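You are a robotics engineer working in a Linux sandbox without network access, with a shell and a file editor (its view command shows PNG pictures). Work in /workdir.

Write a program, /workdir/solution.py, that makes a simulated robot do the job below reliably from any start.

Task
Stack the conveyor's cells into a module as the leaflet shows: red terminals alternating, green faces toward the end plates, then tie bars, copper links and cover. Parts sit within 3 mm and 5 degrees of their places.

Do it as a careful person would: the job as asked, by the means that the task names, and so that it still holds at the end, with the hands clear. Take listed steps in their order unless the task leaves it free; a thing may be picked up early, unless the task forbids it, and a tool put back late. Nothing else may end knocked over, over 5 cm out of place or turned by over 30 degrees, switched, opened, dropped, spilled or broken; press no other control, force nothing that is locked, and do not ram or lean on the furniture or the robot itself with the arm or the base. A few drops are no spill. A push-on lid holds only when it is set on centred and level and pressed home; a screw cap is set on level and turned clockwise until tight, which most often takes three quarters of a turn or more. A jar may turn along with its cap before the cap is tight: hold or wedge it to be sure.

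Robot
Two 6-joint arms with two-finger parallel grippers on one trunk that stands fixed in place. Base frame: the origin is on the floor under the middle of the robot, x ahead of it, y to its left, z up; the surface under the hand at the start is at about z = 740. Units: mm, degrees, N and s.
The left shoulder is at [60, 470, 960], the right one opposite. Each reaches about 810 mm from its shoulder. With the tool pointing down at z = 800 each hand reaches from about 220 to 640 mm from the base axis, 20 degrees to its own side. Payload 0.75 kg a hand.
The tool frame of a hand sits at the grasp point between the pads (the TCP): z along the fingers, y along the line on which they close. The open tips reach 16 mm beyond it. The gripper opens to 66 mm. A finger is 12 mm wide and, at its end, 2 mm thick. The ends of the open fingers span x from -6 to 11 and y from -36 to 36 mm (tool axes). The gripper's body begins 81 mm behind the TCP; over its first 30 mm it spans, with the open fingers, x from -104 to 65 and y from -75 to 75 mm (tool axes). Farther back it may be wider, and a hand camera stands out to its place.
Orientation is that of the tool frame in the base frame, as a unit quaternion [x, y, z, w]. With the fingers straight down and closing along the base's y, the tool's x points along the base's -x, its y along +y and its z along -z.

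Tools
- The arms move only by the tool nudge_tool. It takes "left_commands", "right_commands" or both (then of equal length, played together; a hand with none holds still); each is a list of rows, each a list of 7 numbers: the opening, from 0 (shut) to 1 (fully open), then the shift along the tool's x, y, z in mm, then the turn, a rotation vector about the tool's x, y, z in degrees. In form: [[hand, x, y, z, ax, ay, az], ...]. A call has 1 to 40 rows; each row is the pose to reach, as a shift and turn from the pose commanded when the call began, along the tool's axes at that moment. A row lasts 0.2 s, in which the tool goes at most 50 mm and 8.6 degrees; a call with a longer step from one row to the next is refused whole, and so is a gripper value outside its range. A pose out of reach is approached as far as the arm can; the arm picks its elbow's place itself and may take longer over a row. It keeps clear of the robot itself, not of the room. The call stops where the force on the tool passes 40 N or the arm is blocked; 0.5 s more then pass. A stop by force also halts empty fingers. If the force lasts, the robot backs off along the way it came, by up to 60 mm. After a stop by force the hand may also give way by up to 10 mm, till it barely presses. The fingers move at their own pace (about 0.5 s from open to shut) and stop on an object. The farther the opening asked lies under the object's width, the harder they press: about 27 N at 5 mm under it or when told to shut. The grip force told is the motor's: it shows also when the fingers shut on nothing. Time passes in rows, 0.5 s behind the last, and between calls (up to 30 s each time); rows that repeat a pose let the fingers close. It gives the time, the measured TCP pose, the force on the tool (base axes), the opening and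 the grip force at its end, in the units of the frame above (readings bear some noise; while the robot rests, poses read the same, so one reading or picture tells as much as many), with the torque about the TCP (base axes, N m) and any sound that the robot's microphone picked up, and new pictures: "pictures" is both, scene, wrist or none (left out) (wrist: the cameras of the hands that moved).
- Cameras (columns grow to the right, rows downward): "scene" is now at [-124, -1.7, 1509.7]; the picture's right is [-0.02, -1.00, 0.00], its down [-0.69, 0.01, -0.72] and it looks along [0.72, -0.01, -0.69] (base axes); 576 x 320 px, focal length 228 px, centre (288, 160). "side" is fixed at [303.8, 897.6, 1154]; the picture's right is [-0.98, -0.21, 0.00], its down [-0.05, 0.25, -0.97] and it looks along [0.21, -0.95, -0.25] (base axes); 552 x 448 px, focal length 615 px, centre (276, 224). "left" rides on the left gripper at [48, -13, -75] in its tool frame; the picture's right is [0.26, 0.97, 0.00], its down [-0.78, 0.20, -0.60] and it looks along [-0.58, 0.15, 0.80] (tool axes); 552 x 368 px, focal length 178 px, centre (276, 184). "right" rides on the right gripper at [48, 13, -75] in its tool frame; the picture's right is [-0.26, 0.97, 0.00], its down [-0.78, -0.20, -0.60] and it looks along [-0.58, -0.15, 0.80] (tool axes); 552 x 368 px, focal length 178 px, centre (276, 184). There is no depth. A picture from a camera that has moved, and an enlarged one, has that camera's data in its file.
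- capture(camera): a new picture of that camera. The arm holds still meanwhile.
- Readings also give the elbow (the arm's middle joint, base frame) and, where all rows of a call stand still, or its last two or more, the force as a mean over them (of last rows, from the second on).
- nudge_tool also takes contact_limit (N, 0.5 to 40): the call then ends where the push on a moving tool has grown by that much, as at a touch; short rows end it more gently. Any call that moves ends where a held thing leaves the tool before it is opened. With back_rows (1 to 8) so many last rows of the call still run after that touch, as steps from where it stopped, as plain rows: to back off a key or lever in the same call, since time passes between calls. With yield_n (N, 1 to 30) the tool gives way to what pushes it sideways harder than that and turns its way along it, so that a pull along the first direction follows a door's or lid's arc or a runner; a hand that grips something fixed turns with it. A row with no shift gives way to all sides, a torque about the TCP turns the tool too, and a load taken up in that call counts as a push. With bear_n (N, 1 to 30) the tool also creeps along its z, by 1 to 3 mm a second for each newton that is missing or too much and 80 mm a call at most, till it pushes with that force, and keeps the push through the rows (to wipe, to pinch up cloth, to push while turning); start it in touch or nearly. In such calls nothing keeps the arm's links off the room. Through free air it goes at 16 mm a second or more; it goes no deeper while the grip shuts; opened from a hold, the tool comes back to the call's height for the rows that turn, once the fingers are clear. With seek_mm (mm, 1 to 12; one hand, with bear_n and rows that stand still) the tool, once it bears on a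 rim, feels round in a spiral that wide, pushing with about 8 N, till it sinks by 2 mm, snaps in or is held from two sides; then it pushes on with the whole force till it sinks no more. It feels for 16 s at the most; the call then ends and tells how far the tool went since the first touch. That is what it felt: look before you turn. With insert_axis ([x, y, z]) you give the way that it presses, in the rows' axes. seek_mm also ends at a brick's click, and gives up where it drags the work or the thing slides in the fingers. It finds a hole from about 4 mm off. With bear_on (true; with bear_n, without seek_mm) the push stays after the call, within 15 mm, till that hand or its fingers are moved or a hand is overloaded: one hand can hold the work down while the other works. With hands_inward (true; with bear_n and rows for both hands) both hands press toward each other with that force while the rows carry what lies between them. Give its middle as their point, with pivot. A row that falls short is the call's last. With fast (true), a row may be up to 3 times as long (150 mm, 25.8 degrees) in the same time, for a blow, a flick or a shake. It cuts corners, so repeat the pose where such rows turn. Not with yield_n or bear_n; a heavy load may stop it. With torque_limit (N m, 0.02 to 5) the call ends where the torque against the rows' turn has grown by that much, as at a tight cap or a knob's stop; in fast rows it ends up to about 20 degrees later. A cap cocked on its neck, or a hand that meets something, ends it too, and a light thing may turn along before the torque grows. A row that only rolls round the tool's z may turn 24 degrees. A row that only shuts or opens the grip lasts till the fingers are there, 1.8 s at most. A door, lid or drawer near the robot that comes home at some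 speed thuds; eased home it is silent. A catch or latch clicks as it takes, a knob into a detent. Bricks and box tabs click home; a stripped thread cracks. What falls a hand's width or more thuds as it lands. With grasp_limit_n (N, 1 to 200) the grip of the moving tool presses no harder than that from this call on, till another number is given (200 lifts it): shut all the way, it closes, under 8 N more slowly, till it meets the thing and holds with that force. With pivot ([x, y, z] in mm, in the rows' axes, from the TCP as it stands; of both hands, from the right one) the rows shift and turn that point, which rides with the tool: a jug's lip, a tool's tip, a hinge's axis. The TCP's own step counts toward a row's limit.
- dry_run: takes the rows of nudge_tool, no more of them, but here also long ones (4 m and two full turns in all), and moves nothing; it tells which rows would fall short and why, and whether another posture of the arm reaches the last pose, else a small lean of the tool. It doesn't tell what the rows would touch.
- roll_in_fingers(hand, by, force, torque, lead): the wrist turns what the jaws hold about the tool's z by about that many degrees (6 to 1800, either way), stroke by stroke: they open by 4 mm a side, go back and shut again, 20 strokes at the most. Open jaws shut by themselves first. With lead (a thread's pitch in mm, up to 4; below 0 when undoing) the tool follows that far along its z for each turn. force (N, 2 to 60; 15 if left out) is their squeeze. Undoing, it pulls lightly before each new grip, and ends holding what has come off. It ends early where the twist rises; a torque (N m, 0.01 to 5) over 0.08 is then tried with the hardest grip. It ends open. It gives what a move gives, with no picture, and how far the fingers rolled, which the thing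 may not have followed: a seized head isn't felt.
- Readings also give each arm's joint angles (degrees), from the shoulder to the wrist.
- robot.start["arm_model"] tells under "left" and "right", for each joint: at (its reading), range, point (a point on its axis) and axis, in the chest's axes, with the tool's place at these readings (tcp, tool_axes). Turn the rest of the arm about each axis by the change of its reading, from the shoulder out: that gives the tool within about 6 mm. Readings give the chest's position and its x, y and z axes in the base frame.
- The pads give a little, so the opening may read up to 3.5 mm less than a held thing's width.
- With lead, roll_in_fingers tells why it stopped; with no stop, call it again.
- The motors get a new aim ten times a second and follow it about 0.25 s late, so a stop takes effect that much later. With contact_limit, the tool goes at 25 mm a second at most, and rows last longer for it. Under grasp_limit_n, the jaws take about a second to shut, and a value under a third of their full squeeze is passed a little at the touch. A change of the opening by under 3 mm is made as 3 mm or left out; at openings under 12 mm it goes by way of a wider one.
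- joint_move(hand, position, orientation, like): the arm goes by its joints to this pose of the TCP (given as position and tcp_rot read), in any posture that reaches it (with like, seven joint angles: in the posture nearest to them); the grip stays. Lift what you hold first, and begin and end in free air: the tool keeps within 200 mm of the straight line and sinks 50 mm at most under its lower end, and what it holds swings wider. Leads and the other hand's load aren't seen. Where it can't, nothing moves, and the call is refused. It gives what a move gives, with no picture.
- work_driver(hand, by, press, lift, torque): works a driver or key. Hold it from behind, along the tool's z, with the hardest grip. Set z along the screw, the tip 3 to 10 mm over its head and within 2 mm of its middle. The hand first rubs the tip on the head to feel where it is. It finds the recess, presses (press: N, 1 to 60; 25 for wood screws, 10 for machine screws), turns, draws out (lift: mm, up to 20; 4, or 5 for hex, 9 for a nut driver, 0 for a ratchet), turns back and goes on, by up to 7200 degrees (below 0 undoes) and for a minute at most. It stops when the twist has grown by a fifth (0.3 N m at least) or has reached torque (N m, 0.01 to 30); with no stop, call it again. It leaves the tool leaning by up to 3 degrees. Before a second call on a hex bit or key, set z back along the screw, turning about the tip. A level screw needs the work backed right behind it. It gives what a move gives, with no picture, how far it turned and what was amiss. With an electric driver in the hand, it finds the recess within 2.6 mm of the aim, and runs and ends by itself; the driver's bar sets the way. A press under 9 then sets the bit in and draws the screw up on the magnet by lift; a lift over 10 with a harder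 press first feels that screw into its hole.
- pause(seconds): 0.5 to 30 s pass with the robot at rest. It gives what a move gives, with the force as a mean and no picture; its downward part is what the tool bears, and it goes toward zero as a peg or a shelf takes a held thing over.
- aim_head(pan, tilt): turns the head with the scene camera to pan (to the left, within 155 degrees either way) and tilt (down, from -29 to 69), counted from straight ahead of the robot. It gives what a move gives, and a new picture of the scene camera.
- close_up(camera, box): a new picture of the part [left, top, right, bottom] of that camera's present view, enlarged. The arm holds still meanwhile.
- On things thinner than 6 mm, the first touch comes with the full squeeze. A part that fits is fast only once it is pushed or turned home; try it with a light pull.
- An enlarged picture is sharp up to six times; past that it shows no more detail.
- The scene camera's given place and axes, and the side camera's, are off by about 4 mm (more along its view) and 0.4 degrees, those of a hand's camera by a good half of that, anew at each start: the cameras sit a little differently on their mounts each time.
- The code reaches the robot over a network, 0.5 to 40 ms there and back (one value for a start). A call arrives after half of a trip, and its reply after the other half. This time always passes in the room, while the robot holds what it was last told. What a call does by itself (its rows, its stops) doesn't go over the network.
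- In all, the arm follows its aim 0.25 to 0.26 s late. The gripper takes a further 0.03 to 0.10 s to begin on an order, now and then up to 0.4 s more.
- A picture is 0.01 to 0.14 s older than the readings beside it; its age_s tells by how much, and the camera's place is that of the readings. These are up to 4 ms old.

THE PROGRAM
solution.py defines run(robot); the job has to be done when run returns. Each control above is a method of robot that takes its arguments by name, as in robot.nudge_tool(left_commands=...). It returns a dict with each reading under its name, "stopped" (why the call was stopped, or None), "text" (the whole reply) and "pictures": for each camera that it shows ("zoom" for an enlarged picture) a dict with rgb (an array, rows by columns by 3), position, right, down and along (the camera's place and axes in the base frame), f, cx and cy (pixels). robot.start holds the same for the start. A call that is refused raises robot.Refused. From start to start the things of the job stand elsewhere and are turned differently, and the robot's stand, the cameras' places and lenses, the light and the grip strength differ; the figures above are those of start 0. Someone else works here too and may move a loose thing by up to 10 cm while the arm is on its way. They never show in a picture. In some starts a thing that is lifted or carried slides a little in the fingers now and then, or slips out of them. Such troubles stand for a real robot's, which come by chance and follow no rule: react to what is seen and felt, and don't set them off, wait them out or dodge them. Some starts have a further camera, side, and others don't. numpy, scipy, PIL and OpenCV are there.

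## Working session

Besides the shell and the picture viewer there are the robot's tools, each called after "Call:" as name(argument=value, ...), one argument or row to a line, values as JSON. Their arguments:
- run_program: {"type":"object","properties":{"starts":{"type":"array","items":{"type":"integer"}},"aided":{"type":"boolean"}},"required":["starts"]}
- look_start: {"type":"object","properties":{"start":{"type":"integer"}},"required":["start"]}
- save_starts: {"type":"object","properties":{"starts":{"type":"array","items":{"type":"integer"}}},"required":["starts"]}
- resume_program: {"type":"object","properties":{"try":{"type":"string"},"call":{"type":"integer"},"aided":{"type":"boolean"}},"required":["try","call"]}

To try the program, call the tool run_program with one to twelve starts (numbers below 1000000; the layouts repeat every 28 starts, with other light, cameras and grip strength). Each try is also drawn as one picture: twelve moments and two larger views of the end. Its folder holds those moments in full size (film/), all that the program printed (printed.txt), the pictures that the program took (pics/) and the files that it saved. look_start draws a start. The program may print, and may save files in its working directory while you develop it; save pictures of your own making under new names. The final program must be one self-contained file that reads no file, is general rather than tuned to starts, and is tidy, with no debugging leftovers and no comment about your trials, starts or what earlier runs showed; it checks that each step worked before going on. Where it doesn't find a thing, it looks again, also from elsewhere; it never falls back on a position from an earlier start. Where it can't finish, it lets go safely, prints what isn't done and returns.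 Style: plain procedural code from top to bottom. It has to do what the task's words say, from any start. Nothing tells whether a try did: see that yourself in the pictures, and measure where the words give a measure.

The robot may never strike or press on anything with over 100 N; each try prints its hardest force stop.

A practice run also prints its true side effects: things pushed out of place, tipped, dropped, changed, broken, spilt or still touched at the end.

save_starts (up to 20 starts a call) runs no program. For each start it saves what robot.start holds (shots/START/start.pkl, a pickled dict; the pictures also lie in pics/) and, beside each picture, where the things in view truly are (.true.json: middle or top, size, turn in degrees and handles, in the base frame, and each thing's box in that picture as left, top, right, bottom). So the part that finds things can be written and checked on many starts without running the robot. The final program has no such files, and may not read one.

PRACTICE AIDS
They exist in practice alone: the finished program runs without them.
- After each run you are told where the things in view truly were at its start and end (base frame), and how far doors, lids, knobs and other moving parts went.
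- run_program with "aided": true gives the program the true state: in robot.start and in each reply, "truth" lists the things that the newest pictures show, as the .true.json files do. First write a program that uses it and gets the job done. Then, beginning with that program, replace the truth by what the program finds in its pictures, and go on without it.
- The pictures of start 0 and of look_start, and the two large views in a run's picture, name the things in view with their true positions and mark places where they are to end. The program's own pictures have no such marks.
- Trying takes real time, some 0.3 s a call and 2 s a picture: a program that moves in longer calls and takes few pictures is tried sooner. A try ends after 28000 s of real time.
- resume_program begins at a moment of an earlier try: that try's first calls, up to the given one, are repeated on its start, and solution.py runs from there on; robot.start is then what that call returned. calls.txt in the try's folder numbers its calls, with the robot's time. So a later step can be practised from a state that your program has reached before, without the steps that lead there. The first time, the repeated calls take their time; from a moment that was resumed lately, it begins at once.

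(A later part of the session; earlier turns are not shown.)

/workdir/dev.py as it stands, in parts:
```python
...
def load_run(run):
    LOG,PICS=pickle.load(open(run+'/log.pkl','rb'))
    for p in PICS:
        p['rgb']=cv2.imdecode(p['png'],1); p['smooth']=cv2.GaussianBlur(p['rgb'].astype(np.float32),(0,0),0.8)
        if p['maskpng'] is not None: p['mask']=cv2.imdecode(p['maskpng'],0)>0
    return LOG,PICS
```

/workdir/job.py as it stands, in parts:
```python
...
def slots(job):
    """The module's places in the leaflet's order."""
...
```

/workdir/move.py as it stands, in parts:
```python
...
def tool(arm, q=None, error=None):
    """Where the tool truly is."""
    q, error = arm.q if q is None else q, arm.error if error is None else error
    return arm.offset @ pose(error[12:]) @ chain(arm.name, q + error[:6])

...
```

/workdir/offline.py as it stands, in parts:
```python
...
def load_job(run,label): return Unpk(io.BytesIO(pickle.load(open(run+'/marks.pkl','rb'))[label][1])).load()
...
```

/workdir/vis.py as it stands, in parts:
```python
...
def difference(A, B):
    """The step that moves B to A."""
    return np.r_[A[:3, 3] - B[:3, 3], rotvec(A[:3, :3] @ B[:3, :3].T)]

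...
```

```bash
cd /workdir && cat ba1.py; cat g_base.py; cat offline.py; cat dry.py; cat sub.py; cat fake.py; nproc; free -g
```

```text
from offline import *
import dev
def base_build(p):
    F=p['floor']; PY=p['py']
    boxes = [((-101.3, -149.5, 0), (101.3, 178.6, 14)), ((-p['mx'], p['my0'], 14), (p['mx'], p['my1'], F))]
    edges = [box(*boxes[1], TEAL, 5, foot=True)]
    for s in (-1, 1):
        x0, x1 = span(s, p['rx0'], p['rx1'])
        for y0, y1 in ((-PY + 13.5, PY - 13.5), (PY + 13.5, p['ry1'])):
            boxes.append(((x0, y0, 14), (x1, y1, p['rz'])))
            edges.append(box(*boxes[-1], GREEN, 5, 1))
        for y in (-PY, PY):
            for (x0, x1), y0, y1 in ((span(s, p['px0'], p['px1']), -p['pw'], -p['slot']), (span(s, p['px0'], p['px1']), p['slot'], p['pw']), (span(s, p['px1'], p['px2']), -p['pw'], p['pw'])):
                boxes.append(((x0, y + y0, 14), (x1, y + y1, p['pz'])))
                edges.append(box(*boxes[-1], DARK, 3, 1.5))
    for k in range(8):
        y = (k - 3.5) * p['pitch']
        corners = [(-p['rx1']-0.1, y + dy, z) for dy, z in ((-8.1, p['kz0']), (8.1, p['kz0']), (8.1, p['kz1']), (-8.1, p['kz1']))]
        edges.append(patch(corners, -X, (0.3, -1, -0.1) if k % 2 else (1, -0.6, -0.2), 3, 0.6 if k % 2 else 1))
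    return np.vstack(edges), np.array(boxes)
par=dict(floor=24,py=117.2,mx=74,my0=-144.3,my1=174.5,rx0=75,rx1=83.2,ry1=174.5,rz=36.2,px0=76.2,px1=88.4,px2=96.4,pw=13.5,slot=3.7,pz=63.3,pitch=26.82,kz0=18.8,kz1=33.7,cz=0,pzz=0.5,cs=0,ps=0)
truth={0:(117,[(452,-308),(454,-285),(452,-259),(452,-232),(453,-206),(453,-179),(454,-152),(453,-125),(453,-99),(454,-73)]),
 3:(67,[(452,-358),(452,-335),(454,-309),(453,-282),(453,-256),(453,-229),(452,-203),(453,-176),(453,-149),(453,-123)]),
 5:(67,[(452,-358),(452,-335),(453,-309),(453,-282),(452,-256),(452,-228),(452,-201),(452,-174),(452,-145),(454,-123)])}
views=[]; objs=[]
for s,(cy,tr) in truth.items():
    run='runs/024_start%d'%s; job=load_job(run,'end'); LOG,P=load_run(run); M={k:v[0] for k,v in pickle.load(open(run+'/marks.pkl','rb')).items()}
    O=job.base.pose@pose((0,0,-2)); first=len(objs)
    for t,(x,y) in zip(job.stack[:10],tr):
        T=inv(O)@t.seat; T=upright(T,24); T[:2,3]=x-453,y-cy+307.5; objs.append(dict(kind=t.kind,T=T,T0=T.copy()))
    for p in P:
        n=[k for k in range(1,11) if M['s%d'%k]==p['call']]
        cal=p['tag']=='right' and p['call']<=M['s0']
        if n or cal:
            p['pose']=inv(O)@p['pose']; p['loose']=[(inv(O)@T,KINDS[nm].boxes) for nm,T in p['things'][1:] if np.linalg.norm((inv(O)@T)[:2,3]/[75,130],np.inf)>1]
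            views.append(dict(p=p,objs=list(range(first,first+n[0])) if n else [],pose0=p['pose'].copy(),s=s))
def models(p):
    out={'base':base_build(p)}
    for k,zk,sk in ((CELL,'cz','cs'),(PLATE,'pzz','ps')):
        e=k.edges.copy(); e[:,2]+=p[zk]*(e[:,2]>80); e[:,0]*=1+p[sk]/74; out[k.name]=(e,k.boxes)
    return out
for v in views:
    m=models(par); g=SimpleNamespace(edges=np.vstack([m['base'][0]]+[placed(m[objs[i]['kind'].name][0],objs[i]['T']) for i in v['objs']]),boxes=np.vstack([m['base'][1]]+[np.sort(apply(objs[i]['T'],objs[i]['kind'].boxes),1) for i in v['objs']]))
    T,sh,_=best_fit([v['p']],g,pose(),doubt(v['p'],pose()),v['p']['loose']); v['p']['pose']=inv(T)@v['p']['pose']
import sys
free=[k for k in par if k not in ['floor']+sys.argv[1:]]; p0=dict(par); n=len(free)
for it,width in enumerate((2,1.5,1.2,1,1,1)):
    m=models(par); D={k:[] for k in m}
    for k in free:
        q=dict(par); q[k]+=1e-3; m2=models(q); sg=1
        if m2['base'][0].shape!=m['base'][0].shape: q[k]-=2e-3; m2=models(q); sg=-1
        for nm in m: D[nm].append(sg*(m2[nm][0][:,:3]-m[nm][0][:,:3])/1e-3)
    N=n+3*len(objs)+6*len(views); H=np.zeros((N,N)); g=np.zeros(N); rs=[]
    H[:n,:n]+=np.eye(n)/4; g[:n]+=np.array([p0[k]-par[k] for k in free])/4
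    for i,o in enumerate(objs):
        sl=slice(n+3*i,n+3*i+3); w=np.array([1/.6**2,1/.5**2,1]); H[sl,sl]+=np.diag(w); g[sl]+=w*difference(o['T0'],o['T'])[[0,1,5]]
    for j,v in enumerate(views):
        pic=v['p']; sl=slice(n+3*len(objs)+6*j,n+3*len(objs)+6*j+6); H[sl,sl]+=np.eye(6)*1e-3
        items=[('base',pose(),None)]+[(objs[i]['kind'].name,objs[i]['T'],i) for i in v['objs']]
        sol=[(T,m[nm][1]) for nm,T,_ in items]+pic['loose']
        for nm,T,i in items:
            e=m[nm][0]; idx,uv,nr,J=visible_edges(pic,e,T,sol)
            if not len(idx): continue
            h,pl=peaks(edge_strength(pic,uv,nr,e[idx,15:18],8)); mm=h**2*np.exp(-.5*(pl/width)**2); k=mm.argmax(1); r=np.arange(len(k))
            w=mm[r,k]*e[idx,18]; A=np.zeros((len(k),N)); A[:,sl]=J@lever(T[:3,3]); A[:,:n]=np.einsum('nc,knc->nk',J[:,:3]@T[:3,:3],np.array(D[nm])[:,idx])
            if i is not None: A[:,n+3*i:n+3*i+3]=J[:,[0,1,5]]
            H+=(A.T*w)@A; g+=(A.T*w)@pl[r,k]; rs.append(pl[r,k][w>0.1])
    x=np.linalg.solve(H,g)
    for k,d in zip(free,x): par[k]+=d
    for i,o in enumerate(objs): d=x[n+3*i:][:3]; o['T']=moved(o['T'],np.array([d[0],d[1],0,0,0,d[2]]))
    for j,v in enumerate(views): v['p']['pose']=inv(moved(pose(),x[n+3*len(objs)+6*j:][:6]))@v['p']['pose']
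    sd=np.sqrt(np.diag(np.linalg.inv(H)))[:n]
    if it in (0,5): print(' '.join('%s=%.2f(%.2f)'%(k,par[k],s) for k,s in zip(free,sd)),'rms %.2f'%np.sqrt(np.mean(np.concatenate(rs)**2)))
for k in range(3): print(np.array([difference(o['T'],o['T0'])[:2] for o in objs[10*k:10*k+10]]).T)
from dev import *
TEAL=(-1,1,0.6); GREEN=(-1,0.3,-0.7); DARK=(-1,-1,-1); RED=(1,-0.6,-0.2)
def build(sx,y0,y1,h0,fx,f0,f1,h1,rin,rout,hr,py,pw,sw,cin,cout,bout,hp,pitch,mz0,mz1,mw):
    B=[((-sx,y0,0),(sx,y1,h0)),((-fx,f0,h0),(fx,f1,h1))]
    E=[box(*B[0],ANY,8,1,0.3,True),box(*B[1],TEAL,5,0,1,True)]
    for s in(-1,1):
        sp=lambda a,b:(min(s*a,s*b),max(s*a,s*b))
        for ya,yb in((-py+pw,py-pw),(py+pw,f1)):
            x=sp(rin,rout); B.append(((x[0],ya,h0),(x[1],yb,hr))); E.append(box(*B[-1],GREEN,5,1,1,True))
        for y in(-py,py):
            for x,ya,yb in((sp(cin,cout),y-pw,y-sw),(sp(cin,cout),y+sw,y+pw),(sp(cout,bout),y-pw,y+pw)):
                B.append(((x[0],ya,h0),(x[1],yb,hp))); E.append(box(*B[-1],DARK,3,1.5))
    for i in range(8):
        y=(i-3.5)*pitch
        E.append(patch([(-rout,y-mw,mz0),(-rout,y+mw,mz0),(-rout,y+mw,mz1),(-rout,y-mw,mz1)],-X,RED if i%2==0 else (0.3,-1,-0.1),3))
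    return np.vstack(E),np.array(B)
par={'sx': 100.7, 'y0': -149.8, 'y1': 178.7, 'h0': 12.9, 'fx': 73.8, 'f0': -145.3, 'f1': 174.2, 'h1': 22.5, 'rin': 75.0, 'rout': 81.8, 'hr': 35.6, 'py': 117.2, 'pw': 13.1, 'sw': 4.1, 'cin': 75.7, 'cout': 88.0, 'bout': 95.4, 'hp': 62.7, 'pitch': 26.9, 'mz0': 16.9, 'mz1': 31.2, 'mw': 8.4}
if __name__=='__main__':
    L=pickle.load(open('runs/008_start0/log.pkl','rb'))
    T0=pose((458.8,-187.5,740)); views=[]
    import time
    for g in groups(L,'base'):
        for p in g: p['mask']=darkmask(p)
        c=camcov(g[0],T0); t=time.time()
        T,sh,_=fit(g[:1],build(**par),T0,c); T,sh2,_=fit(g,build(**par),T,c/100)
        print(sh,sh2,difference(T,T0),time.time()-t); views.append([g,T,T0,c])
    for f in ['runs/003_start0/pics/007_zoom.png','runs/005_start0/pics/006_zoom.png']:
        g=[as_picture(load(f))]; c=camcov(g[0],T0,3,.3); T,sh,_=fit(g,build(**par),T0,c); print(sh,difference(T,T0)); views.append([g,T,T0,c])
    par=refine(build,par,views,iters=8)
    save('tmp/m.png',mont([overlay(v[0][-1],build(**par),v[1]) for v in views[1:10]],3))
"""offline helpers: job from a run's mark"""
import builtins, pickle, io, time
builtins.LOG=[]; builtins.keep=lambda *a,**k:None; builtins.mark=lambda *a:None
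from job import *
from dev import load_run, overlay, save, mont
np.set_printoptions(suppress=True,linewidth=200,precision=2)
KINDS={k.name:k for k in (BASE,CELL,PLATE,BAR,LINK,COVER)}
class Unpk(pickle.Unpickler):
    def persistent_load(s,i): return KINDS.get(i)
def load_job(run,label): return Unpk(io.BytesIO(pickle.load(open(run+'/marks.pkl','rb'))[label][1])).load()
def show(run,calls,cols=3,sc=0.75,over=True,kinds=None):
    LOG,P=load_run(run); ims=[]
    for p in P:
        if p['call'] in calls:
            im=p['rgb'].copy(); th=[(KINDS[n],T) for n,T in p['things']]
            if over:
                for k,T in th:
                    if kinds is None or k.name in kinds: im=overlay(p,k,T,[(U,j.boxes) for j,U in th if U is not T],im=im)
            ims.append((im,'%s %d'%(p['tag'],p['call'])))
    save('tmp/m.png',mont([i[0] for i in ims],cols,[i[1] for i in ims],sc))
def calls(run): return [(p['tag'][0],p['call']) for p in pickle.load(open(run+'/log.pkl','rb'))[1]]
"""dry run of go_on on surveyed states: dry.py run_prefix starts..."""
import sys
from offline import *
import job as J, contextlib
def take(job,arm,thing,grasp): job.cur=thing; return True
def set_down(job,arm,goal): job.cur.pose=goal
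def insert(job,arm,slot,goal): job.cur.pose=job.cur.seat=goal; job.cur.fixed=True; return True
J.take,J.set_down,J.insert,J.park=take,set_down,insert,lambda *a:None
for s in sys.argv[2:]:
    job=load_job('runs/%s_start%s'%(sys.argv[1],s),'end'); job.table[0,0]=-193
    for a in job.arms: a.strength=11.0
    t0=time.time(); buf=io.StringIO()
    with contextlib.redirect_stdout(buf):
        try: J.go_on(job)
        except Exception as e: print('NO',repr(e))
    open('tmp/dry%s.txt'%s,'w').write(buf.getvalue()); out=[]
    for l in buf.getvalue().splitlines():
        if l.startswith('PLAN'):
            w=l.split(); n='C' if 'cell' in l else 'P' if 'plate' in l else 'B' if 'bar' in l else 'K' if 'link' in l else 'V'
            if n in 'CP' or '(' in l or int(w[2][1:])>8: out.append(n+':'+' '.join(w[1:5]))
        elif l.startswith('NO'): out.append(l)
    print('**',s,'%.0fs'%(time.time()-t0),len(job.stack),' | '.join(out),flush=True)
def sub(f,*pairs):
    s=open(f).read()
    for a,b in pairs:
        assert a in s,(f,a); s=s.replace(a,b)
    open(f,'w').write(s)
"""job from the truth of shots/S"""
from offline import *
import json,glob
def fake(s):
    th={}
    for f in sorted(glob.glob('shots/%d/pics/*.true.json'%s)):
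        for t in json.load(open(f))['things']: th[(t['name'],*t['centre'])]=t
    lens={'f':178,'centre':np.array([275.5,183.5])}
    job=SimpleNamespace(arms=[new_arm(h,lens) for h in SIDE],things=[],stack=[])
    for t in th.values():
        n=t['name']; k=CELL if 'cell' in n else PLATE if 'plate' in n else BAR if 'bar' in n else LINK if 'link' in n else COVER if 'cover' in n else None
        if k is None: continue
        yaw=t['yaw']+(90 if t['size'][0]<t['size'][1] else 0)+(180 if k is CELL else 0)
        job.things.append(SimpleNamespace(kind=k,pose=pose((*t['centre'][:2],t['foot_top_z'][0]),turn(yaw*Z)),fixed=False,green=('green' in n) if k is CELL else None))
    c=np.array([t.pose[:3,3] for t in job.things if t.kind is CELL]); cx,cy=np.median(c[:,0])-108,np.sort(c[:,1])[1]
    job.base=SimpleNamespace(kind=BASE,pose=pose((cx+121.7,cy-308.2,TABLE)),fixed=True,green=None); job.things.insert(0,job.base)
    return job
if __name__=='__main__':
  for s in range(28):
    j=fake(s); b=j.base.pose[:2,3]; out='%2d base %4.0f %4.0f '%(s,*b)
    for t in j.things:
        if t.kind is PLATE:
            p=t.pose[:2,3]; yaw=np.degrees(np.arctan2(t.pose[1,0],t.pose[0,0]))%180
            out+='| %4.0f %4.0f yaw %3.0f '%(*p,yaw)
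            for h in SIDE:
                d=p-shoulder(h)[:2]; out+='%s r%3.0f a%4.0f '%(h[0],np.hypot(*d),(np.degrees(np.arctan2(d[1],d[0]))-yaw+90)%180-90) if np.hypot(*d)<800 else ' '*13
    print(out,sum(t.kind is COVER for t in j.things))
2
               total        used        free      shared  buff/cache   available
Mem:               3           0           3           0           0           3
Swap:              0           0           0
```

```bash
cd /workdir && cat runs/024_start4/out.txt | head -220
```

```text
env {'OPENBLAS_NUM_THREADS': '1', 'OMP_NUM_THREADS': '1'} 2 2
scipy_openblas_set_num_threads64_ 1
scipy_openblas_set_num_threads 1
== start call 0 t 0 wall 0 cpu 1 {}
cell 8
end plate 2
cover 1
tie bar 2
copper link 7
table [[-193.0, -549.0], [231.0, 208.0]] green [0.0, 0.0, 0.0, 0.0, 1.0, 0.0, 0.0, 1.0]
  travel left 117.0 [[-11.0, 98.0, 92.0], [-11.0, 98.0, 92.0], [5.0, 90.0, 85.0], [5.0, 90.0, 85.0]]
  left 0.81 [ 1.8 10.4  3.1  1.9 -1.2  1.3]
  travel left 98.0 [[5.0, 91.0, 84.0], [5.0, 91.0, 84.0], [-25.0, 125.0, 54.0], [-25.0, 125.0, 54.0]]
  left 0.81 [-1.2 -1.5  0.4 -0.2  0.1 -0.2]
  travel left 100.0 [[-26.0, 126.0, 53.0], [-26.0, 126.0, 53.0], [2.0, 98.0, 79.0], [2.0, 98.0, 79.0]]
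  left 0.82 [ 1.2  0.  -1.9  0.4  0.3 -0. ]
  travel left 59.0 [[3.0, 98.0, 79.0], [3.0, 98.0, 79.0], [10.0, 96.0, 79.0], [10.0, 96.0, 79.0]]
  left 0.82 [ 0.6 -0.5  0.6 -0.3  0.  -0.1]
  travel left 70.0 [[10.0, 96.0, 80.0], [10.0, 96.0, 80.0], [-62.0, 129.0, 79.0], [-62.0, 129.0, 79.0]]
  left 0.77 [ 1.2  0.7 -0.4 -0.1 -0.1 -0.1]
  travel left 85.0 [[-63.0, 129.0, 79.0], [-63.0, 129.0, 79.0], [2.0, 102.0, 73.0], [2.0, 102.0, 73.0]]
  left 0.8 [0.9 0.2 0.2 0.1 0.4 0. ]
  travel left 81.0 [[2.0, 102.0, 72.0], [2.0, 102.0, 72.0], [-4.0, 106.0, 69.0], [-4.0, 106.0, 69.0]]
  left 0.78 [ 0.9  0.2  0.8  0.5 -0.3  0.3]
  travel left 115.0 [[-5.0, 107.0, 70.0], [-5.0, 107.0, 70.0], [7.0, 80.0, 92.0], [7.0, 80.0, 92.0]]
  left 0.8 [-0.1 -0.4 -0.2 -0.2  0.2 -0.2]
[-0.43 -0.15  0.03  1.79  0.64 -1.71 -2.83  0.31  4.02 -0.07  0.09  0.02  3.22 -0.65  0.38] 1.5384991204312322
  travel left 155.0 [[8.0, 80.0, 92.0], [8.0, 80.0, 92.0], [-10.0, 98.0, 92.0], [-10.0, 98.0, 92.0]]
  travel right 148.0 [[-11.0, 98.0, 93.0], [-11.0, 98.0, 93.0], [46.0, 41.0, 94.0], [46.0, 41.0, 94.0]]
  right 0.78 [-5.5 -5.4  2.5 -1.2 -0.5  2.9]
  travel right 118.0 [[46.0, 41.0, 94.0], [46.0, 41.0, 94.0], [14.0, 97.0, 45.0], [14.0, 97.0, 45.0]]
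  right 0.77 [ 2.3  0.5  0.7 -0.2 -0.4 -0.3]
  travel right 119.0 [[13.0, 97.0, 45.0], [13.0, 97.0, 45.0], [48.0, 39.0, 89.0], [48.0, 39.0, 89.0]]
  right 0.76 [ 0.8 -1.   1.3  0.1  0.  -0.2]
  travel right 135.0 [[48.0, 39.0, 89.0], [48.0, 39.0, 89.0], [48.0, 38.0, 98.0], [48.0, 38.0, 98.0]]
  right 0.76 [ 0.2  0.9 -0.2 -0.1 -0.2 -0. ]
  travel right 150.0 [[48.0, 38.0, 98.0], [48.0, 38.0, 98.0], [-23.0, 132.0, 37.0], [-23.0, 132.0, 37.0]]
  right 0.72 [ 0.1 -0.6 -0.9 -0.   0.4 -0. ]
  travel right 155.0 [[-24.0, 132.0, 37.0], [-24.0, 132.0, 37.0], [33.0, 65.0, 77.0], [33.0, 65.0, 77.0]]
  right 0.83 [-0.7 -0.5 -0.3 -0.6 -0.1 -0.1]
  travel right 138.0 [[34.0, 65.0, 77.0], [34.0, 65.0, 77.0], [29.0, 75.0, 67.0], [29.0, 75.0, 67.0]]
  right 0.73 [-1.2  0.5 -0.4 -0.3  0.3 -0.1]
  travel right 149.0 [[29.0, 75.0, 67.0], [29.0, 75.0, 67.0], [44.0, 41.0, 96.0], [44.0, 41.0, 96.0]]
  right 0.81 [ 0.6  0.1 -0.4 -0.  -0.1 -0.1]
[-0.24 -0.22  0.32  0.94 -0.82  2.53 -0.83 -0.59  1.02 -0.23 -0.2   0.03  3.8  -1.66 -2.84] 0.8655706534017272
== s0 call 42 t 86 wall 156 cpu 15 {'joint_move': 11, 'aim_head': 3, 'close_up': 31, 'nudge_tool': 94}
PLAN r c13 L45x q51H>54(67,-489,0) end plate [ 668.62 -133.66  740.  ]
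  travel right 35.0 [[45.0, 41.0, 95.0], [45.0, 41.0, 95.0], [44.0, 62.0, 38.0], [44.0, 62.0, 38.0]]
  sight 0.96 [-0.47  1.17 -0.6  -0.02  0.13 -0.09]
  hunt 0 [ 0.29  0.04  1.27 -0.02 -0.01 -0.15]
  hunt 1 [ 0.1   0.32  0.04 -0.04  0.45  0.1 ]
  gap 21.8 32.8 [ 0.53 -0.4   0.51  0.19 -0.34 -0.01]
  held 0.96 [ 0.83  0.1  -0.56 -0.19  0.34 -0.12] [0.35 1.93 1.21 1.   0.23 0.34] 1 21.8
  travel right 39.0 [[51.0, 51.0, 42.0], [51.0, 32.0, 61.0], [51.0, 35.0, 123.0], [53.0, 49.0, 113.0]]
  held 0.96 [ 4.34 -0.61  3.29 -0.12  2.81  0.08] [2.2  1.25 1.39 0.58 1.   0.4 ] 34 21.8
  hunt 1 [-0.67  1.6   0.32  0.24  0.13 -0.65]
  sink 6.7 2.6
  set [-0.14 -1.08  1.1  -0.08 -0.05  0.58]
PLAN r c4 L8 q25>39 end plate [ 524.7  -531.42  740.  ]
  travel right 26.0 [[53.0, 43.0, 117.0], [53.0, 43.0, 117.0], [21.0, 91.0, 63.0], [21.0, 91.0, 63.0]]
  sight 0.94 [ 0.06  3.25 -1.19  1.31  0.36  0.13]
  hunt 1 [ 0.83 -0.3   0.15  0.35 -0.11  0.28]
  hunt 2 [-0.   -0.48  0.45  0.29 -0.25  0.13]
  gap 7.7 33.1 [-0.    0.17 -0.25  0.22  0.5  -0.11]
  held 0.89 [ 1.77 -1.98  0.23  0.8   1.74  0.34] [1.62 1.95 1.07 1.16 1.05 0.21] 4 7.7
  travel right 26.0 [[24.0, 92.0, 59.0], [20.0, 86.0, 69.0], [34.0, 62.0, 90.0], [34.0, 64.0, 88.0]]
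  module 0.95 [-0.54  0.56  0.25  0.04  0.08 -0.13] [0.16 0.47 0.6  0.2  0.2  0.13]
  held 0.88 [-1.75 -0.14  2.08  0.17 -0.53 -0.41] [1.6  0.3  1.18 0.18 1.01 0.21] 7 7.7
  hunt 2 [-0.32  0.02 -1.23  0.04  0.01  0.16]
  module 0.97 [ 0.28 -0.01 -0.   -0.01 -0.05  0.03] [0.15 0.44 0.57 0.21 0.2  0.12]
  held 0.88 [-0.55 -0.43  3.08  0.22  0.23 -0.34] [1.64 0.31 1.14 0.19 1.03 0.21] 7 7.7
  hunt 0 [ 0.13  0.2  -1.13  0.12 -0.09  0.14]
  before [ 0.65  0.38  3.13  0.02 -0.09 -0.14] [36.83 36.72 61.19  3.72 88.46 34.34]
  sink 10.1 7.2
  entered [ 0.12 -0.5  -4.07 -0.21  0.37 -0.02]
  sink 7.4 0.1
  module 0.93 [ 0.09 -2.48 -0.05 -0.25 -0.03  0.13] [0.25 0.34 0.72 0.21 0.23 0.21]
  held 0.89 [-3.6  -1.48  2.12  0.73 -1.32 -0.3 ] [1.55 1.82 1.13 1.12 0.98 0.2 ] 15 7.7
  down [ 0.93  2.76  3.33  0.08 -0.15 -0.08]
  base 0.82 [-0.18  0.16  1.66  0.14 -0.2   0.28] [0.1  0.18 0.31 0.12 0.14 0.05]
  RESULT end plate 0.85 [ 0.37  2.36 -0.51]
== s1 call 79 t 155 wall 290 cpu 18 {'joint_move': 11, 'aim_head': 3, 'close_up': 44, 'nudge_tool': 212}
  prepare end plate inf inf
  prepare tie bar 4.7 None
  prepare tie bar 4.7 None
  prepare copper link 9.7 28.2
  prepare copper link 9.8 28.2
  prepare copper link 7.2 None
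  prepare copper link 9.0 None
  prepare copper link 9.7 28.2
  prepare copper link 10.4 28.9
  prepare copper link 9.7 28.2
  prepare cover 5.7 None
== p call 79 t 155 wall 297 cpu 25 {'joint_move': 11, 'aim_head': 3, 'close_up': 44, 'nudge_tool': 212}
PLAN l c9 L15 q2>51H(-33,21,22) cell [334.34 263.83 789.5 ]
  travel right 90.0 [[38.0, 45.0, 103.0], [38.0, 45.0, 103.0], [-11.0, 98.0, 94.0], [-11.0, 98.0, 94.0]]
  travel left 33.0 [[-11.0, 98.0, 92.0], [-11.0, 98.0, 92.0], [-3.0, 121.0, 56.0], [-3.0, 121.0, 56.0]]
  sight 0.86 [ 0.21 -0.08 -1.45 -0.08 -0.5   0.38]
  hunt 0 [ 0.67  0.57  1.35 -0.02 -0.03  0.28]
  hunt 3 [ 0.02 -0.07  0.42 -0.36 -0.23  0.05]
  gap 26.2 33.2 [ 0.04 -0.06 -0.3   0.15  0.27  0.09]
  held 0.82 [ 0.14 -1.85  0.01  1.05  0.23  0.1 ] [0.26 0.32 0.18 0.22 0.17 0.08] 1 26.4
  travel left 28.0 [[-0.0, 123.0, 51.0], [-7.0, 111.0, 69.0], [46.0, 33.0, 87.0], [51.0, 45.0, 73.0]]
  held 0.83 [ 0.34 -1.35  0.02  0.83  0.35 -0.06] [0.27 0.34 0.18 0.24 0.17 0.09] 1 26.4
  hunt 0 [ 0.19 -0.83  1.4  -0.53 -0.32  0.33]
  sink 5.6 2.5
  set [-0.05  0.65  0.1   0.53  0.32 -0.32]
PLAN r c6 L15 q43H>50H cell [424.79 -19.69 762.  ]
  travel left 24.0 [[50.0, 42.0, 77.0], [50.0, 42.0, 77.0], [-10.0, 98.0, 92.0], [-10.0, 98.0, 92.0]]
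  travel right 30.0 [[-12.0, 98.0, 94.0], [-12.0, 98.0, 94.0], [40.0, 61.0, 70.0], [40.0, 61.0, 70.0]]
  sight 0.83 [ 2.24  2.15 -0.93 -0.09  0.05 -0.04]
  hunt 0 [ 0.    0.23  2.74  0.09 -0.14  0.21]
  hunt 6 [-0.77  0.19 -0.39  0.39  0.98  0.36]
  gap 26.4 32.7 [-0.27 -0.52  0.45  0.96  0.31 -0.1 ]
  held 0.84 [ 0.14  0.37  0.31 -0.55 -0.06 -0.26] [0.3  0.33 0.2  0.23 0.19 0.08] 0 26.4
  travel right 25.0 [[44.0, 57.0, 70.0], [44.0, 32.0, 94.0], [44.0, 32.0, 111.0], [56.0, 33.0, 105.0]]
  module 0.94 [-0.71 -2.3  -0.21 -0.27  0.06  0.02] [0.25 0.52 0.63 0.25 0.13 0.13]
  held 0.87 [ 0.06  0.36  0.43 -0.58 -0.09 -0.3 ] [0.33 0.26 0.21 0.17 0.22 0.09] 1 26.4
  hunt 8 [ 0.38  1.01 -0.78  0.17  0.1   0.01]
  module 0.95 [ 0.04 -1.23 -0.7  -0.23 -0.16  0.27] [0.22 0.54 0.61 0.25 0.14 0.13]
  held 0.88 [ 0.12  0.35  0.44 -0.6  -0.07 -0.25] [0.32 0.26 0.21 0.17 0.21 0.09] 1 26.4
  hunt 3 [-0.1  -0.47 -0.61  0.    0.02 -0.04]
  before [ 0.78  5.03  2.57  0.14 -0.19  0.04] [ 40.92  59.97  28.8    1.48 108.98  39.56]
  sink 9.6 7.0
  entered [-1.17  4.1  -4.3  -0.37  0.15 -0.28]
  hunt 5 [ 0.81 -2.5   0.28  0.87  0.39 -0.27]
  sink 5.0 1.9
  module 0.93 [ 0.09 -0.43  0.02 -0.11 -0.05  0.01] [0.26 0.51 0.58 0.25 0.12 0.13]
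  held 0.88 [ 0.58  0.65  0.7  -1.02  0.3   0.18] [0.32 0.36 0.22 0.23 0.21 0.09] 2 26.4
  down [-1.04  3.05 -0.09 -0.46 -0.18 -0.28]
  base 0.74 [ 0.22  3.95  0.97  0.45 -0.07 -0.34] [0.14 0.28 0.38 0.13 0.17 0.06]
  RESULT cell 0.93 [-0.72 -0.45 -0.04]
    other end plate 0.94 [0.49 0.5  0.02]
== s2 call 135 t 256 wall 477 cpu 28 {'joint_move': 11, 'aim_head': 3, 'close_up': 54, 'nudge_tool': 379}
PLAN l c10 L8 q19>50H(-33,51,22) cell [406.19 263.88 789.5 ]
  travel right 58.0 [[48.0, 33.0, 105.0], [48.0, 33.0, 105.0], [-11.0, 98.0, 94.0], [-11.0, 98.0, 94.0]]
  travel left 35.0 [[-11.0, 98.0, 92.0], [-11.0, 98.0, 92.0], [15.0, 95.0, 73.0], [15.0, 95.0, 73.0]]
  sight 0.87 [-1.   -0.65 -1.66 -0.07  0.04  0.42]
  hunt 1 [-0.1   0.17  0.74  0.66 -0.02 -0.05]
  hunt 1 [ 1.21  0.23 -0.49  0.59 -0.42 -0.09]
  gap 26.4 33.1 [-0.02  0.73  0.7  -0.35  0.67  0.04]
  held 0.84 [ 0.63  0.99 -0.21 -0.86  0.18 -0.17] [1.29 0.32 0.21 0.21 0.8  0.07] 1 26.4
  travel left 26.0 [[17.0, 99.0, 69.0], [11.0, 87.0, 85.0], [45.0, 33.0, 93.0], [49.0, 48.0, 76.0]]
   >> 145 nudge_tool stopped in row 40 (left hand): the held thing left the tool; the commanded pose is now the measured one
STOP [424.92  12.11 873.28] [ 50.78  48.87  49.18   2.13  75.5  141.17] 0.0
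FAILED
  travel left 41.0 [[49.0, 49.0, 76.0], [49.0, 45.0, 80.0], [50.0, 42.0, 82.0], [51.0, 45.0, 78.0]]
SLIPPED cell [470.88  35.83 797.15]
PLAN l c12 L15 q48H>51H(-33,21,22) cell [470.88  35.83 762.  ]
  travel left 34.0 [[46.0, 33.0, 90.0], [46.0, 33.0, 90.0], [45.0, 52.0, 73.0], [45.0, 52.0, 73.0]]
  sight 0.21 [ 0.21 -1.32 -0.73  0.17  0.03 -3.79]
LOST cell [470.88  35.83 762.  ]
FAILED
  travel left 30.0 [[44.0, 53.0, 72.0], [44.0, 53.0, 72.0], [-10.0, 98.0, 92.0], [-10.0, 98.0, 92.0]]
FOUND cell [431.23  21.02 762.  ] 0.74 [-39.65 -14.81   0.     0.     0.    -3.15]
PLAN r c11 L23 q47H>54H(87,-519,0) cell [431.23  21.02 762.  ]
  travel right 29.0 [[-12.0, 99.0, 94.0], [-12.0, 99.0, 94.0], [42.0, 57.0, 64.0], [42.0, 57.0, 64.0]]
  sight 0.87 [ 1.32  0.86 -0.84 -0.22 -0.   -0.22]
  hunt 3 [-1.09  0.85  2.21 -0.77 -0.25 -0.22]
  hunt 1 [-0.43  1.01 -0.17  0.2   0.92  0.42]
  gap 26.2 32.6 [ 1.07  0.18  0.95  0.89  0.35 -0.22]
  held 0.86 [ 0.25  0.35  0.2  -0.42 -0.06 -0.48] [0.28 0.27 0.14 0.21 0.18 0.08] 0 26.2
  travel right 7.0 [[47.0, 53.0, 65.0], [47.0, 32.0, 85.0], [47.0, 32.0, 121.0], [53.0, 48.0, 102.0]]
  held 0.86 [ 0.22  0.15  0.4  -0.29  0.03 -0.45] [0.26 0.22 0.14 0.15 0.21 0.07] 0 26.2
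  hunt 0 [-0.74  1.68  0.22  0.09  0.27  0.14]
  sink 6.8 4.8
  set [-0.35 -1.48 -0.98  0.01  0.21 -0.16]
PLAN l c10 L8 q29>50H(-33,51,22) cell [478.06 264.18 789.5 ]
  travel right 32.0 [[54.0, 39.0, 109.0], [54.0, 39.0, 109.0], [-11.0, 98.0, 94.0], [-11.0, 98.0, 94.0]]
  travel left 35.0 [[-11.0, 98.0, 92.0], [-11.0, 98.0, 92.0], [26.0, 78.0, 79.0], [26.0, 78.0, 79.0]]
  sight 0.86 [-0.31 -0.73 -1.4   0.02 -0.12  0.01]
  hunt 0 [-0.49 -1.04  1.14 -0.11 -0.32 -0.02]
  hunt 1 [-1.03  0.34 -0.16  0.13 -0.23 -0.02]
  gap 26.2 33.1 [ 0.4  -0.7   0.33 -0.4   0.13 -0.02]
  held 0.82 [ 0.98  1.49 -0.29 -1.01  0.37 -0.13] [1.3  0.34 0.21 0.22 0.81 0.08] 1 26.4
  travel left 25.0 [[28.0, 80.0, 75.0], [25.0, 68.0, 92.0], [45.0, 33.0, 93.0], [49.0, 49.0, 76.0]]
  held 0.82 [ 0.3   1.51  0.08 -1.06  0.15 -0.03] [1.29 0.34 0.21 0.21 0.81 0.07] 0 26.4
  hunt 1 [ 0.12  0.4   0.14 -0.1  -0.05  0.15]
  sink 6.9 4.1
  set [-1.02  1.55 -0.22  0.49  0.46 -0.17]
PLAN r c8 L15a5 q46H>55H cell [423.83  11.21 762.  ]
  travel left 38.0 [[48.0, 45.0, 81.0], [48.0, 45.0, 81.0], [-10.0, 98.0, 92.0], [-10.0, 98.0, 92.0]]
  travel right 28.0 [[-11.0, 97.0, 94.0], [-11.0, 97.0, 94.0], [42.0, 56.0, 68.0], [42.0, 56.0, 68.0]]
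  sight 0.85 [ 4.27  1.39 -0.8  -0.15  0.01  0.22]
  hunt 1 [ 0.43  1.03  2.94  0.05 -0.31 -0.02]
  hunt 1 [-0.03  0.68  0.42 -0.45  0.14  0.2 ]
  gap 26.8 33.3 [ 1.01  0.19 -0.17  0.13 -0.35 -0.36]
  held 0.84 [ 0.88 -0.05  0.56 -0.18  0.35 -0.26] [1.3  0.32 0.21 0.23 0.82 0.07] 1 26.4
  travel right 19.0 [[47.0, 53.0, 68.0], [47.0, 32.0, 88.0], [47.0, 32.0, 107.0], [56.0, 33.0, 102.0]]
  module 0.91 [-0.85 -0.57 -0.83 -0.29  0.2  -0.19] [0.18 0.37 0.41 0.17 0.1  0.08]
  held 0.84 [ 1.15  0.14  0.68 -0.36  0.49 -0.34] [0.33 0.24 0.17 0.16 0.23 0.09] 2 26.4
  hunt 10 [ 2.92 -1.48 -0.7  -2.04  0.85  0.2 ]
  module 0.91 [ 0.08 -0.93  0.25 -0.03  0.08 -0.04] [0.15 0.4  0.42 0.2  0.1  0.1 ]
  held 0.85 [-9.1   0.57 -2.26 -0.89 -6.57 -0.05] [0.26 0.26 0.13 0.17 0.19 0.09] 182 26.4
  hunt 10 [ 1.88 -5.05 -6.38 -3.28  1.31 -0.5 ]
  module 0.86 [ 0.13 -0.39  0.24  0.01 -0.07  0.12] [0.17 0.47 0.53 0.24 0.12 0.11]
  held 0.79 [-17.99  -1.13  -9.14  -0.59 -13.61   1.65] [0.22 0.36 0.16 0.22 0.19 0.1 ] 790 27.3
   >> 226 nudge_tool stopped in row 2 (right hand): the force on the tool passed its limit at 45 N (the readings are from after the stop); the commanded pose is now the measured one
STOP [ 407.81 -109.93  876.74] [ 40.03  62.4   28.03  18.14 119.79  40.14] 27.5
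FAILED
  travel right -111.0 [[62.0, 28.0, 120.0], [62.0, 31.0, 120.0], [62.0, 37.0, 83.0], [62.0, 50.0, 67.0]]
Not done: the cell of step 3 of 20 is not in place, nor any part after it.
  travel right -111.0 [[62.0, 28.0, 120.0], [62.0, 31.0, 120.0], [62.0, 37.0, 83.0], [62.0, 50.0, 67.0]]
  travel right -156.0 [[62.0, 28.0, 120.0], [62.0, 31.0, 120.0], [62.0, 86.0, 119.0], [62.0, 87.0, 105.0]]
== end call 226 t 429 wall 807 cpu 39 {'joint_move': 12, 'aim_head': 3, 'close_up': 73, 'nudge_tool': 679}
```

```bash
cd /workdir && cat > tmp/a.py <<'E'
from offline import *
LOG,P=load_run('runs/024_start4')
job=load_job('runs/024_start4','end'); arm=job.arms[1]
seat=job.slots[2].seats[0]
held=[p for p in P if p['tag']=='right' and p['call']==198][0]
for l in LOG[-29:]:
    T=tool(arm,l[6])@held['held'][1]
    print(l[0],l[7],'want',(l[3]-l[2]),'got',(l[6]-l[2]),'q',l[6][[1,2,4]],'F',l[9],difference(T,seat))
E
PYTHONPATH=. python3 tmp/a.py
```

```text
Traceback (most recent call last):
  File "/workdir/tmp/a.py", line 1, in <module>
    from offline import *
  File "/workdir/offline.py", line 4, in <module>
    from job import *
  File "/workdir/job.py", line 1, in <module>
    from find import *
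  File "/workdir/find.py", line 1, in <module>
    from hand import *
  File "/workdir/hand.py", line 1, in <module>
    from plan import *
  File "/workdir/plan.py", line 1, in <module>
    from move import *
  File "/workdir/move.py", line 1, in <module>
    from arm import *
  File "/workdir/arm.py", line 1, in <module>
    from vis import *
  File "/workdir/vis.py", line 4, in <module>
    import cv2
ModuleNotFoundError: No module named 'cv2'
```

```bash
cd /workdir && echo $PYTHONPATH; cp tmp/a.py a.py; python3 a.py
```

```text
hunt None want [ 0.    0.   -0.53  0.35  0.   -0.23] got [ 0.    0.06 -0.27  0.25  0.08 -0.16] q [46.81 56.96 62.56] F [0.5, 1.3, 0.4] [-24.21 120.47   0.56   3.67  -3.94 -89.65]
hunt None want [ 0.    0.    0.33  0.2  -1.01 -0.19] got [ 0.04 -0.1   0.59 -0.04 -1.18  0.14] q [46.71 57.54 61.37] F [1.7, 3.1, 0.4] [-22.65 122.41  -0.82   4.41  -3.91 -89.88]
glide cell want [ 0.01  0.15 -5.39 -0.38  6.4   0.81] got [ 0.17  0.21 -4.9  -0.45  6.61  1.24] q [46.97 52.53 68.15] F [-4.3, -4.3, -7.6] [-26.67 119.8   20.32   2.05  -4.14 -90.21]
glide cell want [ -8.29   9.3  -19.73  -1.86  33.73 -94.99] got [ -8.4    8.92 -17.84  -1.93  32.79 -95.11] q [ 55.89  34.69 100.94] F [-0.2, 1.5, -7.2] [-1.73  9.53 22.6  -4.39 -4.42 -0.39]
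glide cell want [-0.41  1.68 -2.13 -0.41  1.97 -0.11] got [-0.45  1.4  -1.46 -0.43  1.94 -0.44] q [ 57.29  33.23 102.89] F [-4.8, -4.8, -7.7] [-2.23  0.5  17.4  -5.89 -3.29 -0.17]
hunt cell want [-0.72  0.65  0.    1.23  1.65 -0.32] got [-0.77  0.51 -0.78  1.54  1.41 -0.89] q [ 57.8   32.45 104.3 ] F [-4.1, -2.7, -7.3] [-5.94 -1.96 17.47 -5.31 -1.34  0.1 ]
hunt cell want [0.   0.   0.9  0.   0.   0.61] got [-0.01  0.03  0.12  0.01 -0.16  0.09] q [ 57.84  32.58 104.14] F [5.9, 6.1, -4.3] [-5.85 -1.97 16.47 -5.32 -1.34 -0.01]
hunt cell want [0.   0.   0.95 0.   0.   0.53] got [-0.14  0.13  0.19  0.05 -0.39 -0.16] q [ 57.97  32.77 103.75] F [10.1, 9.6, -0.8] [-4.74 -2.29 14.06 -5.21 -1.34 -0.03]
hunt cell want [0.   0.22 0.   0.   1.09 0.53] got [-0.07 -0.07  0.23  0.22  0.1   0.07] q [ 57.9   33.   103.84] F [1.3, 1.9, -6.7] [-6.11 -2.91 13.88 -5.23 -1.   -0.15]
hunt cell want [0.   0.17 0.   0.   0.76 0.43] got [ 0.19  0.36 -0.96 -0.    1.14  0.61] q [ 58.26  32.04 104.98] F [-3.6, -2.0, -8.3] [-8.71 -3.21 15.76 -5.74 -0.64 -0.41]
hunt cell want [ 0.    0.    0.55 -0.46  0.    0.  ] got [ 0.22 -0.12  0.71 -0.18 -0.38  0.39] q [ 58.14  32.74 104.6 ] F [-4.1, -0.9, -8.3] [-10.45  -3.39  13.5   -6.11  -0.64  -0.6 ]
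hunt cell want [ 0.    0.    0.   -0.4   0.   -0.17] got [ 0.07  0.05 -0.14 -0.07  0.16  0.07] q [ 58.19  32.61 104.77] F [-2.6, -0.7, -7.6] [-10.85  -3.38  13.82  -6.22  -0.64  -0.58]
hunt cell want [ 0.    0.    0.   -0.52  0.   -0.23] got [ 0.19  0.18  0.09 -0.36 -0.22  0.24] q [ 58.36  32.7  104.55] F [-2.1, 0.1, -9.3] [-10.8   -3.45  11.55  -6.58  -0.87  -0.65]
hunt cell want [ 0.    0.    0.   -0.36  0.   -0.23] got [ 0.14  0.12  0.08 -0.22 -0.15  0.1 ] q [ 58.48  32.78 104.4 ] F [-0.9, 0.4, -8.5] [-11.02  -3.41   9.88  -6.8   -0.99  -0.63]
hunt cell want [-0.4   0.   -0.59  0.    0.83 -0.69] got [ 0.04 -0.09 -0.62 -0.    0.87 -0.02] q [ 58.4   32.16 105.27] F [5.2, 7.0, -3.8] [-11.88  -3.79  14.19  -6.9   -0.87  -0.48]
hunt cell want [-2.06  0.99  0.    4.39  4.5  -1.42] got [-1.61  0.59 -0.51  4.81  4.32 -1.37] q [ 58.99  31.64 109.59] F [10.0, 11.9, 3.9] [-32.51 -10.06  18.14  -5.78   5.71   0.07]
hunt cell want [ 0.    0.46  0.65 -1.2   0.    0.4 ] got [ 0.15 -0.11  0.16 -0.49 -0.25 -0.19] q [ 58.88  31.8  109.34] F [8.0, 10.4, 3.2] [-31.36 -10.32  17.84  -5.98   5.26   0.33]
hunt cell want [-0.59  0.33  0.97  0.    0.    0.18] got [-0.1  -0.86  1.64  0.2  -1.16 -0.21] q [ 58.02  33.44 108.19] F [11.9, 14.9, 2.2] [-31.39  -9.86  17.66  -5.52   5.13   0.25]
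hunt cell want [-0.64  0.84  0.    0.    0.76  0.18] got [-0.03  0.24 -0.45  0.09  0.31  0.02] q [ 58.26  33.   108.49] F [10.5, 13.0, 4.0] [-31.49  -9.77  17.69  -5.52   5.26   0.26]
hunt cell want [-0.64  0.83  0.    0.    0.74  0.2 ] got [-0.11  0.53 -0.93  0.32  0.75  0.14] q [ 58.79  32.06 109.24] F [4.5, 8.8, 1.7] [-32.21  -9.88  17.81  -5.54   5.71   0.15]
hunt cell want [ 0.    0.77  0.   -1.22  0.57  0.55] got [ 0.25  0.54 -1.07 -0.6   0.78  0.13] q [ 59.33  30.99 110.02] F [5.2, 9.4, 3.0] [-31.91 -10.79  17.92  -6.2    5.48   0.37]
hunt cell want [-0.58  0.41  0.75  0.    0.    0.24] got [-0.07  0.05 -0.05  0.17  0.02  0.08] q [ 59.38  30.94 110.04] F [0.3, 5.8, 0.1] [-32.   -10.61  17.84  -6.11   5.59   0.24]
hunt cell want [-0.61  0.38  0.79  0.    0.    0.  ] got [-0.12 -0.04  0.12  0.3  -0.02 -0.07] q [ 59.33  31.06 110.01] F [14.9, 16.8, 8.0] [-32.5  -10.45  17.88  -5.89   5.84   0.21]
hunt cell want [ 0.    0.44  0.6  -1.13  0.    0.54] got [ 0.15 -0.17  0.28 -0.4  -0.24 -0.06] q [ 59.16  31.33 109.78] F [4.3, 9.7, 1.3] [-31.92 -10.7   17.81  -6.09   5.48   0.35]
hunt cell want [-0.59  0.39  0.77  0.    0.    0.22] got [-0.04  0.1  -0.15  0.09  0.13  0.11] q [ 59.26  31.18 109.91] F [12.9, 17.7, 8.9] [-32.1  -10.81  17.74  -6.11   5.59   0.24]
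hunt cell want [-3.24  2.75  0.    8.29  8.78 -1.41] got [-1.26  1.68 -0.7   9.73  8.07 -0.71] q [ 60.94  30.48 117.98] F [7.6, 21.7, 10.7] [-81.85 -11.45  29.29  -4.01  18.59   2.2 ]
hunt cell want [-1.62  1.94  0.   -1.86  1.34  0.  ] got [ 0.11  0.97 -1.68  0.13  1.3   0.34] q [ 61.91  28.8  119.29] F [6.7, 22.9, 15.5] [-83.21 -12.03  29.41  -4.45  19.06   2.4 ]
hunt cell want [-1.6   1.83  0.   -1.99  1.06  0.22] got [ 0.04  0.04 -0.08 -0.06  0.09  0.05] q [ 61.96  28.72 119.38] F [6.0, 23.3, 16.1] [-83.4  -12.22  29.41  -4.57  19.06   2.41]
hunt cell want [-1.64  1.83  0.   -1.93  1.02  0.2 ] got [ 0.11  0.71 -1.33  0.02  1.    0.13] q [ 62.67  27.39 120.38] F [4.0, 22.4, 17.1] [-84.23 -12.63  29.79  -4.89  19.3    2.7 ]
```

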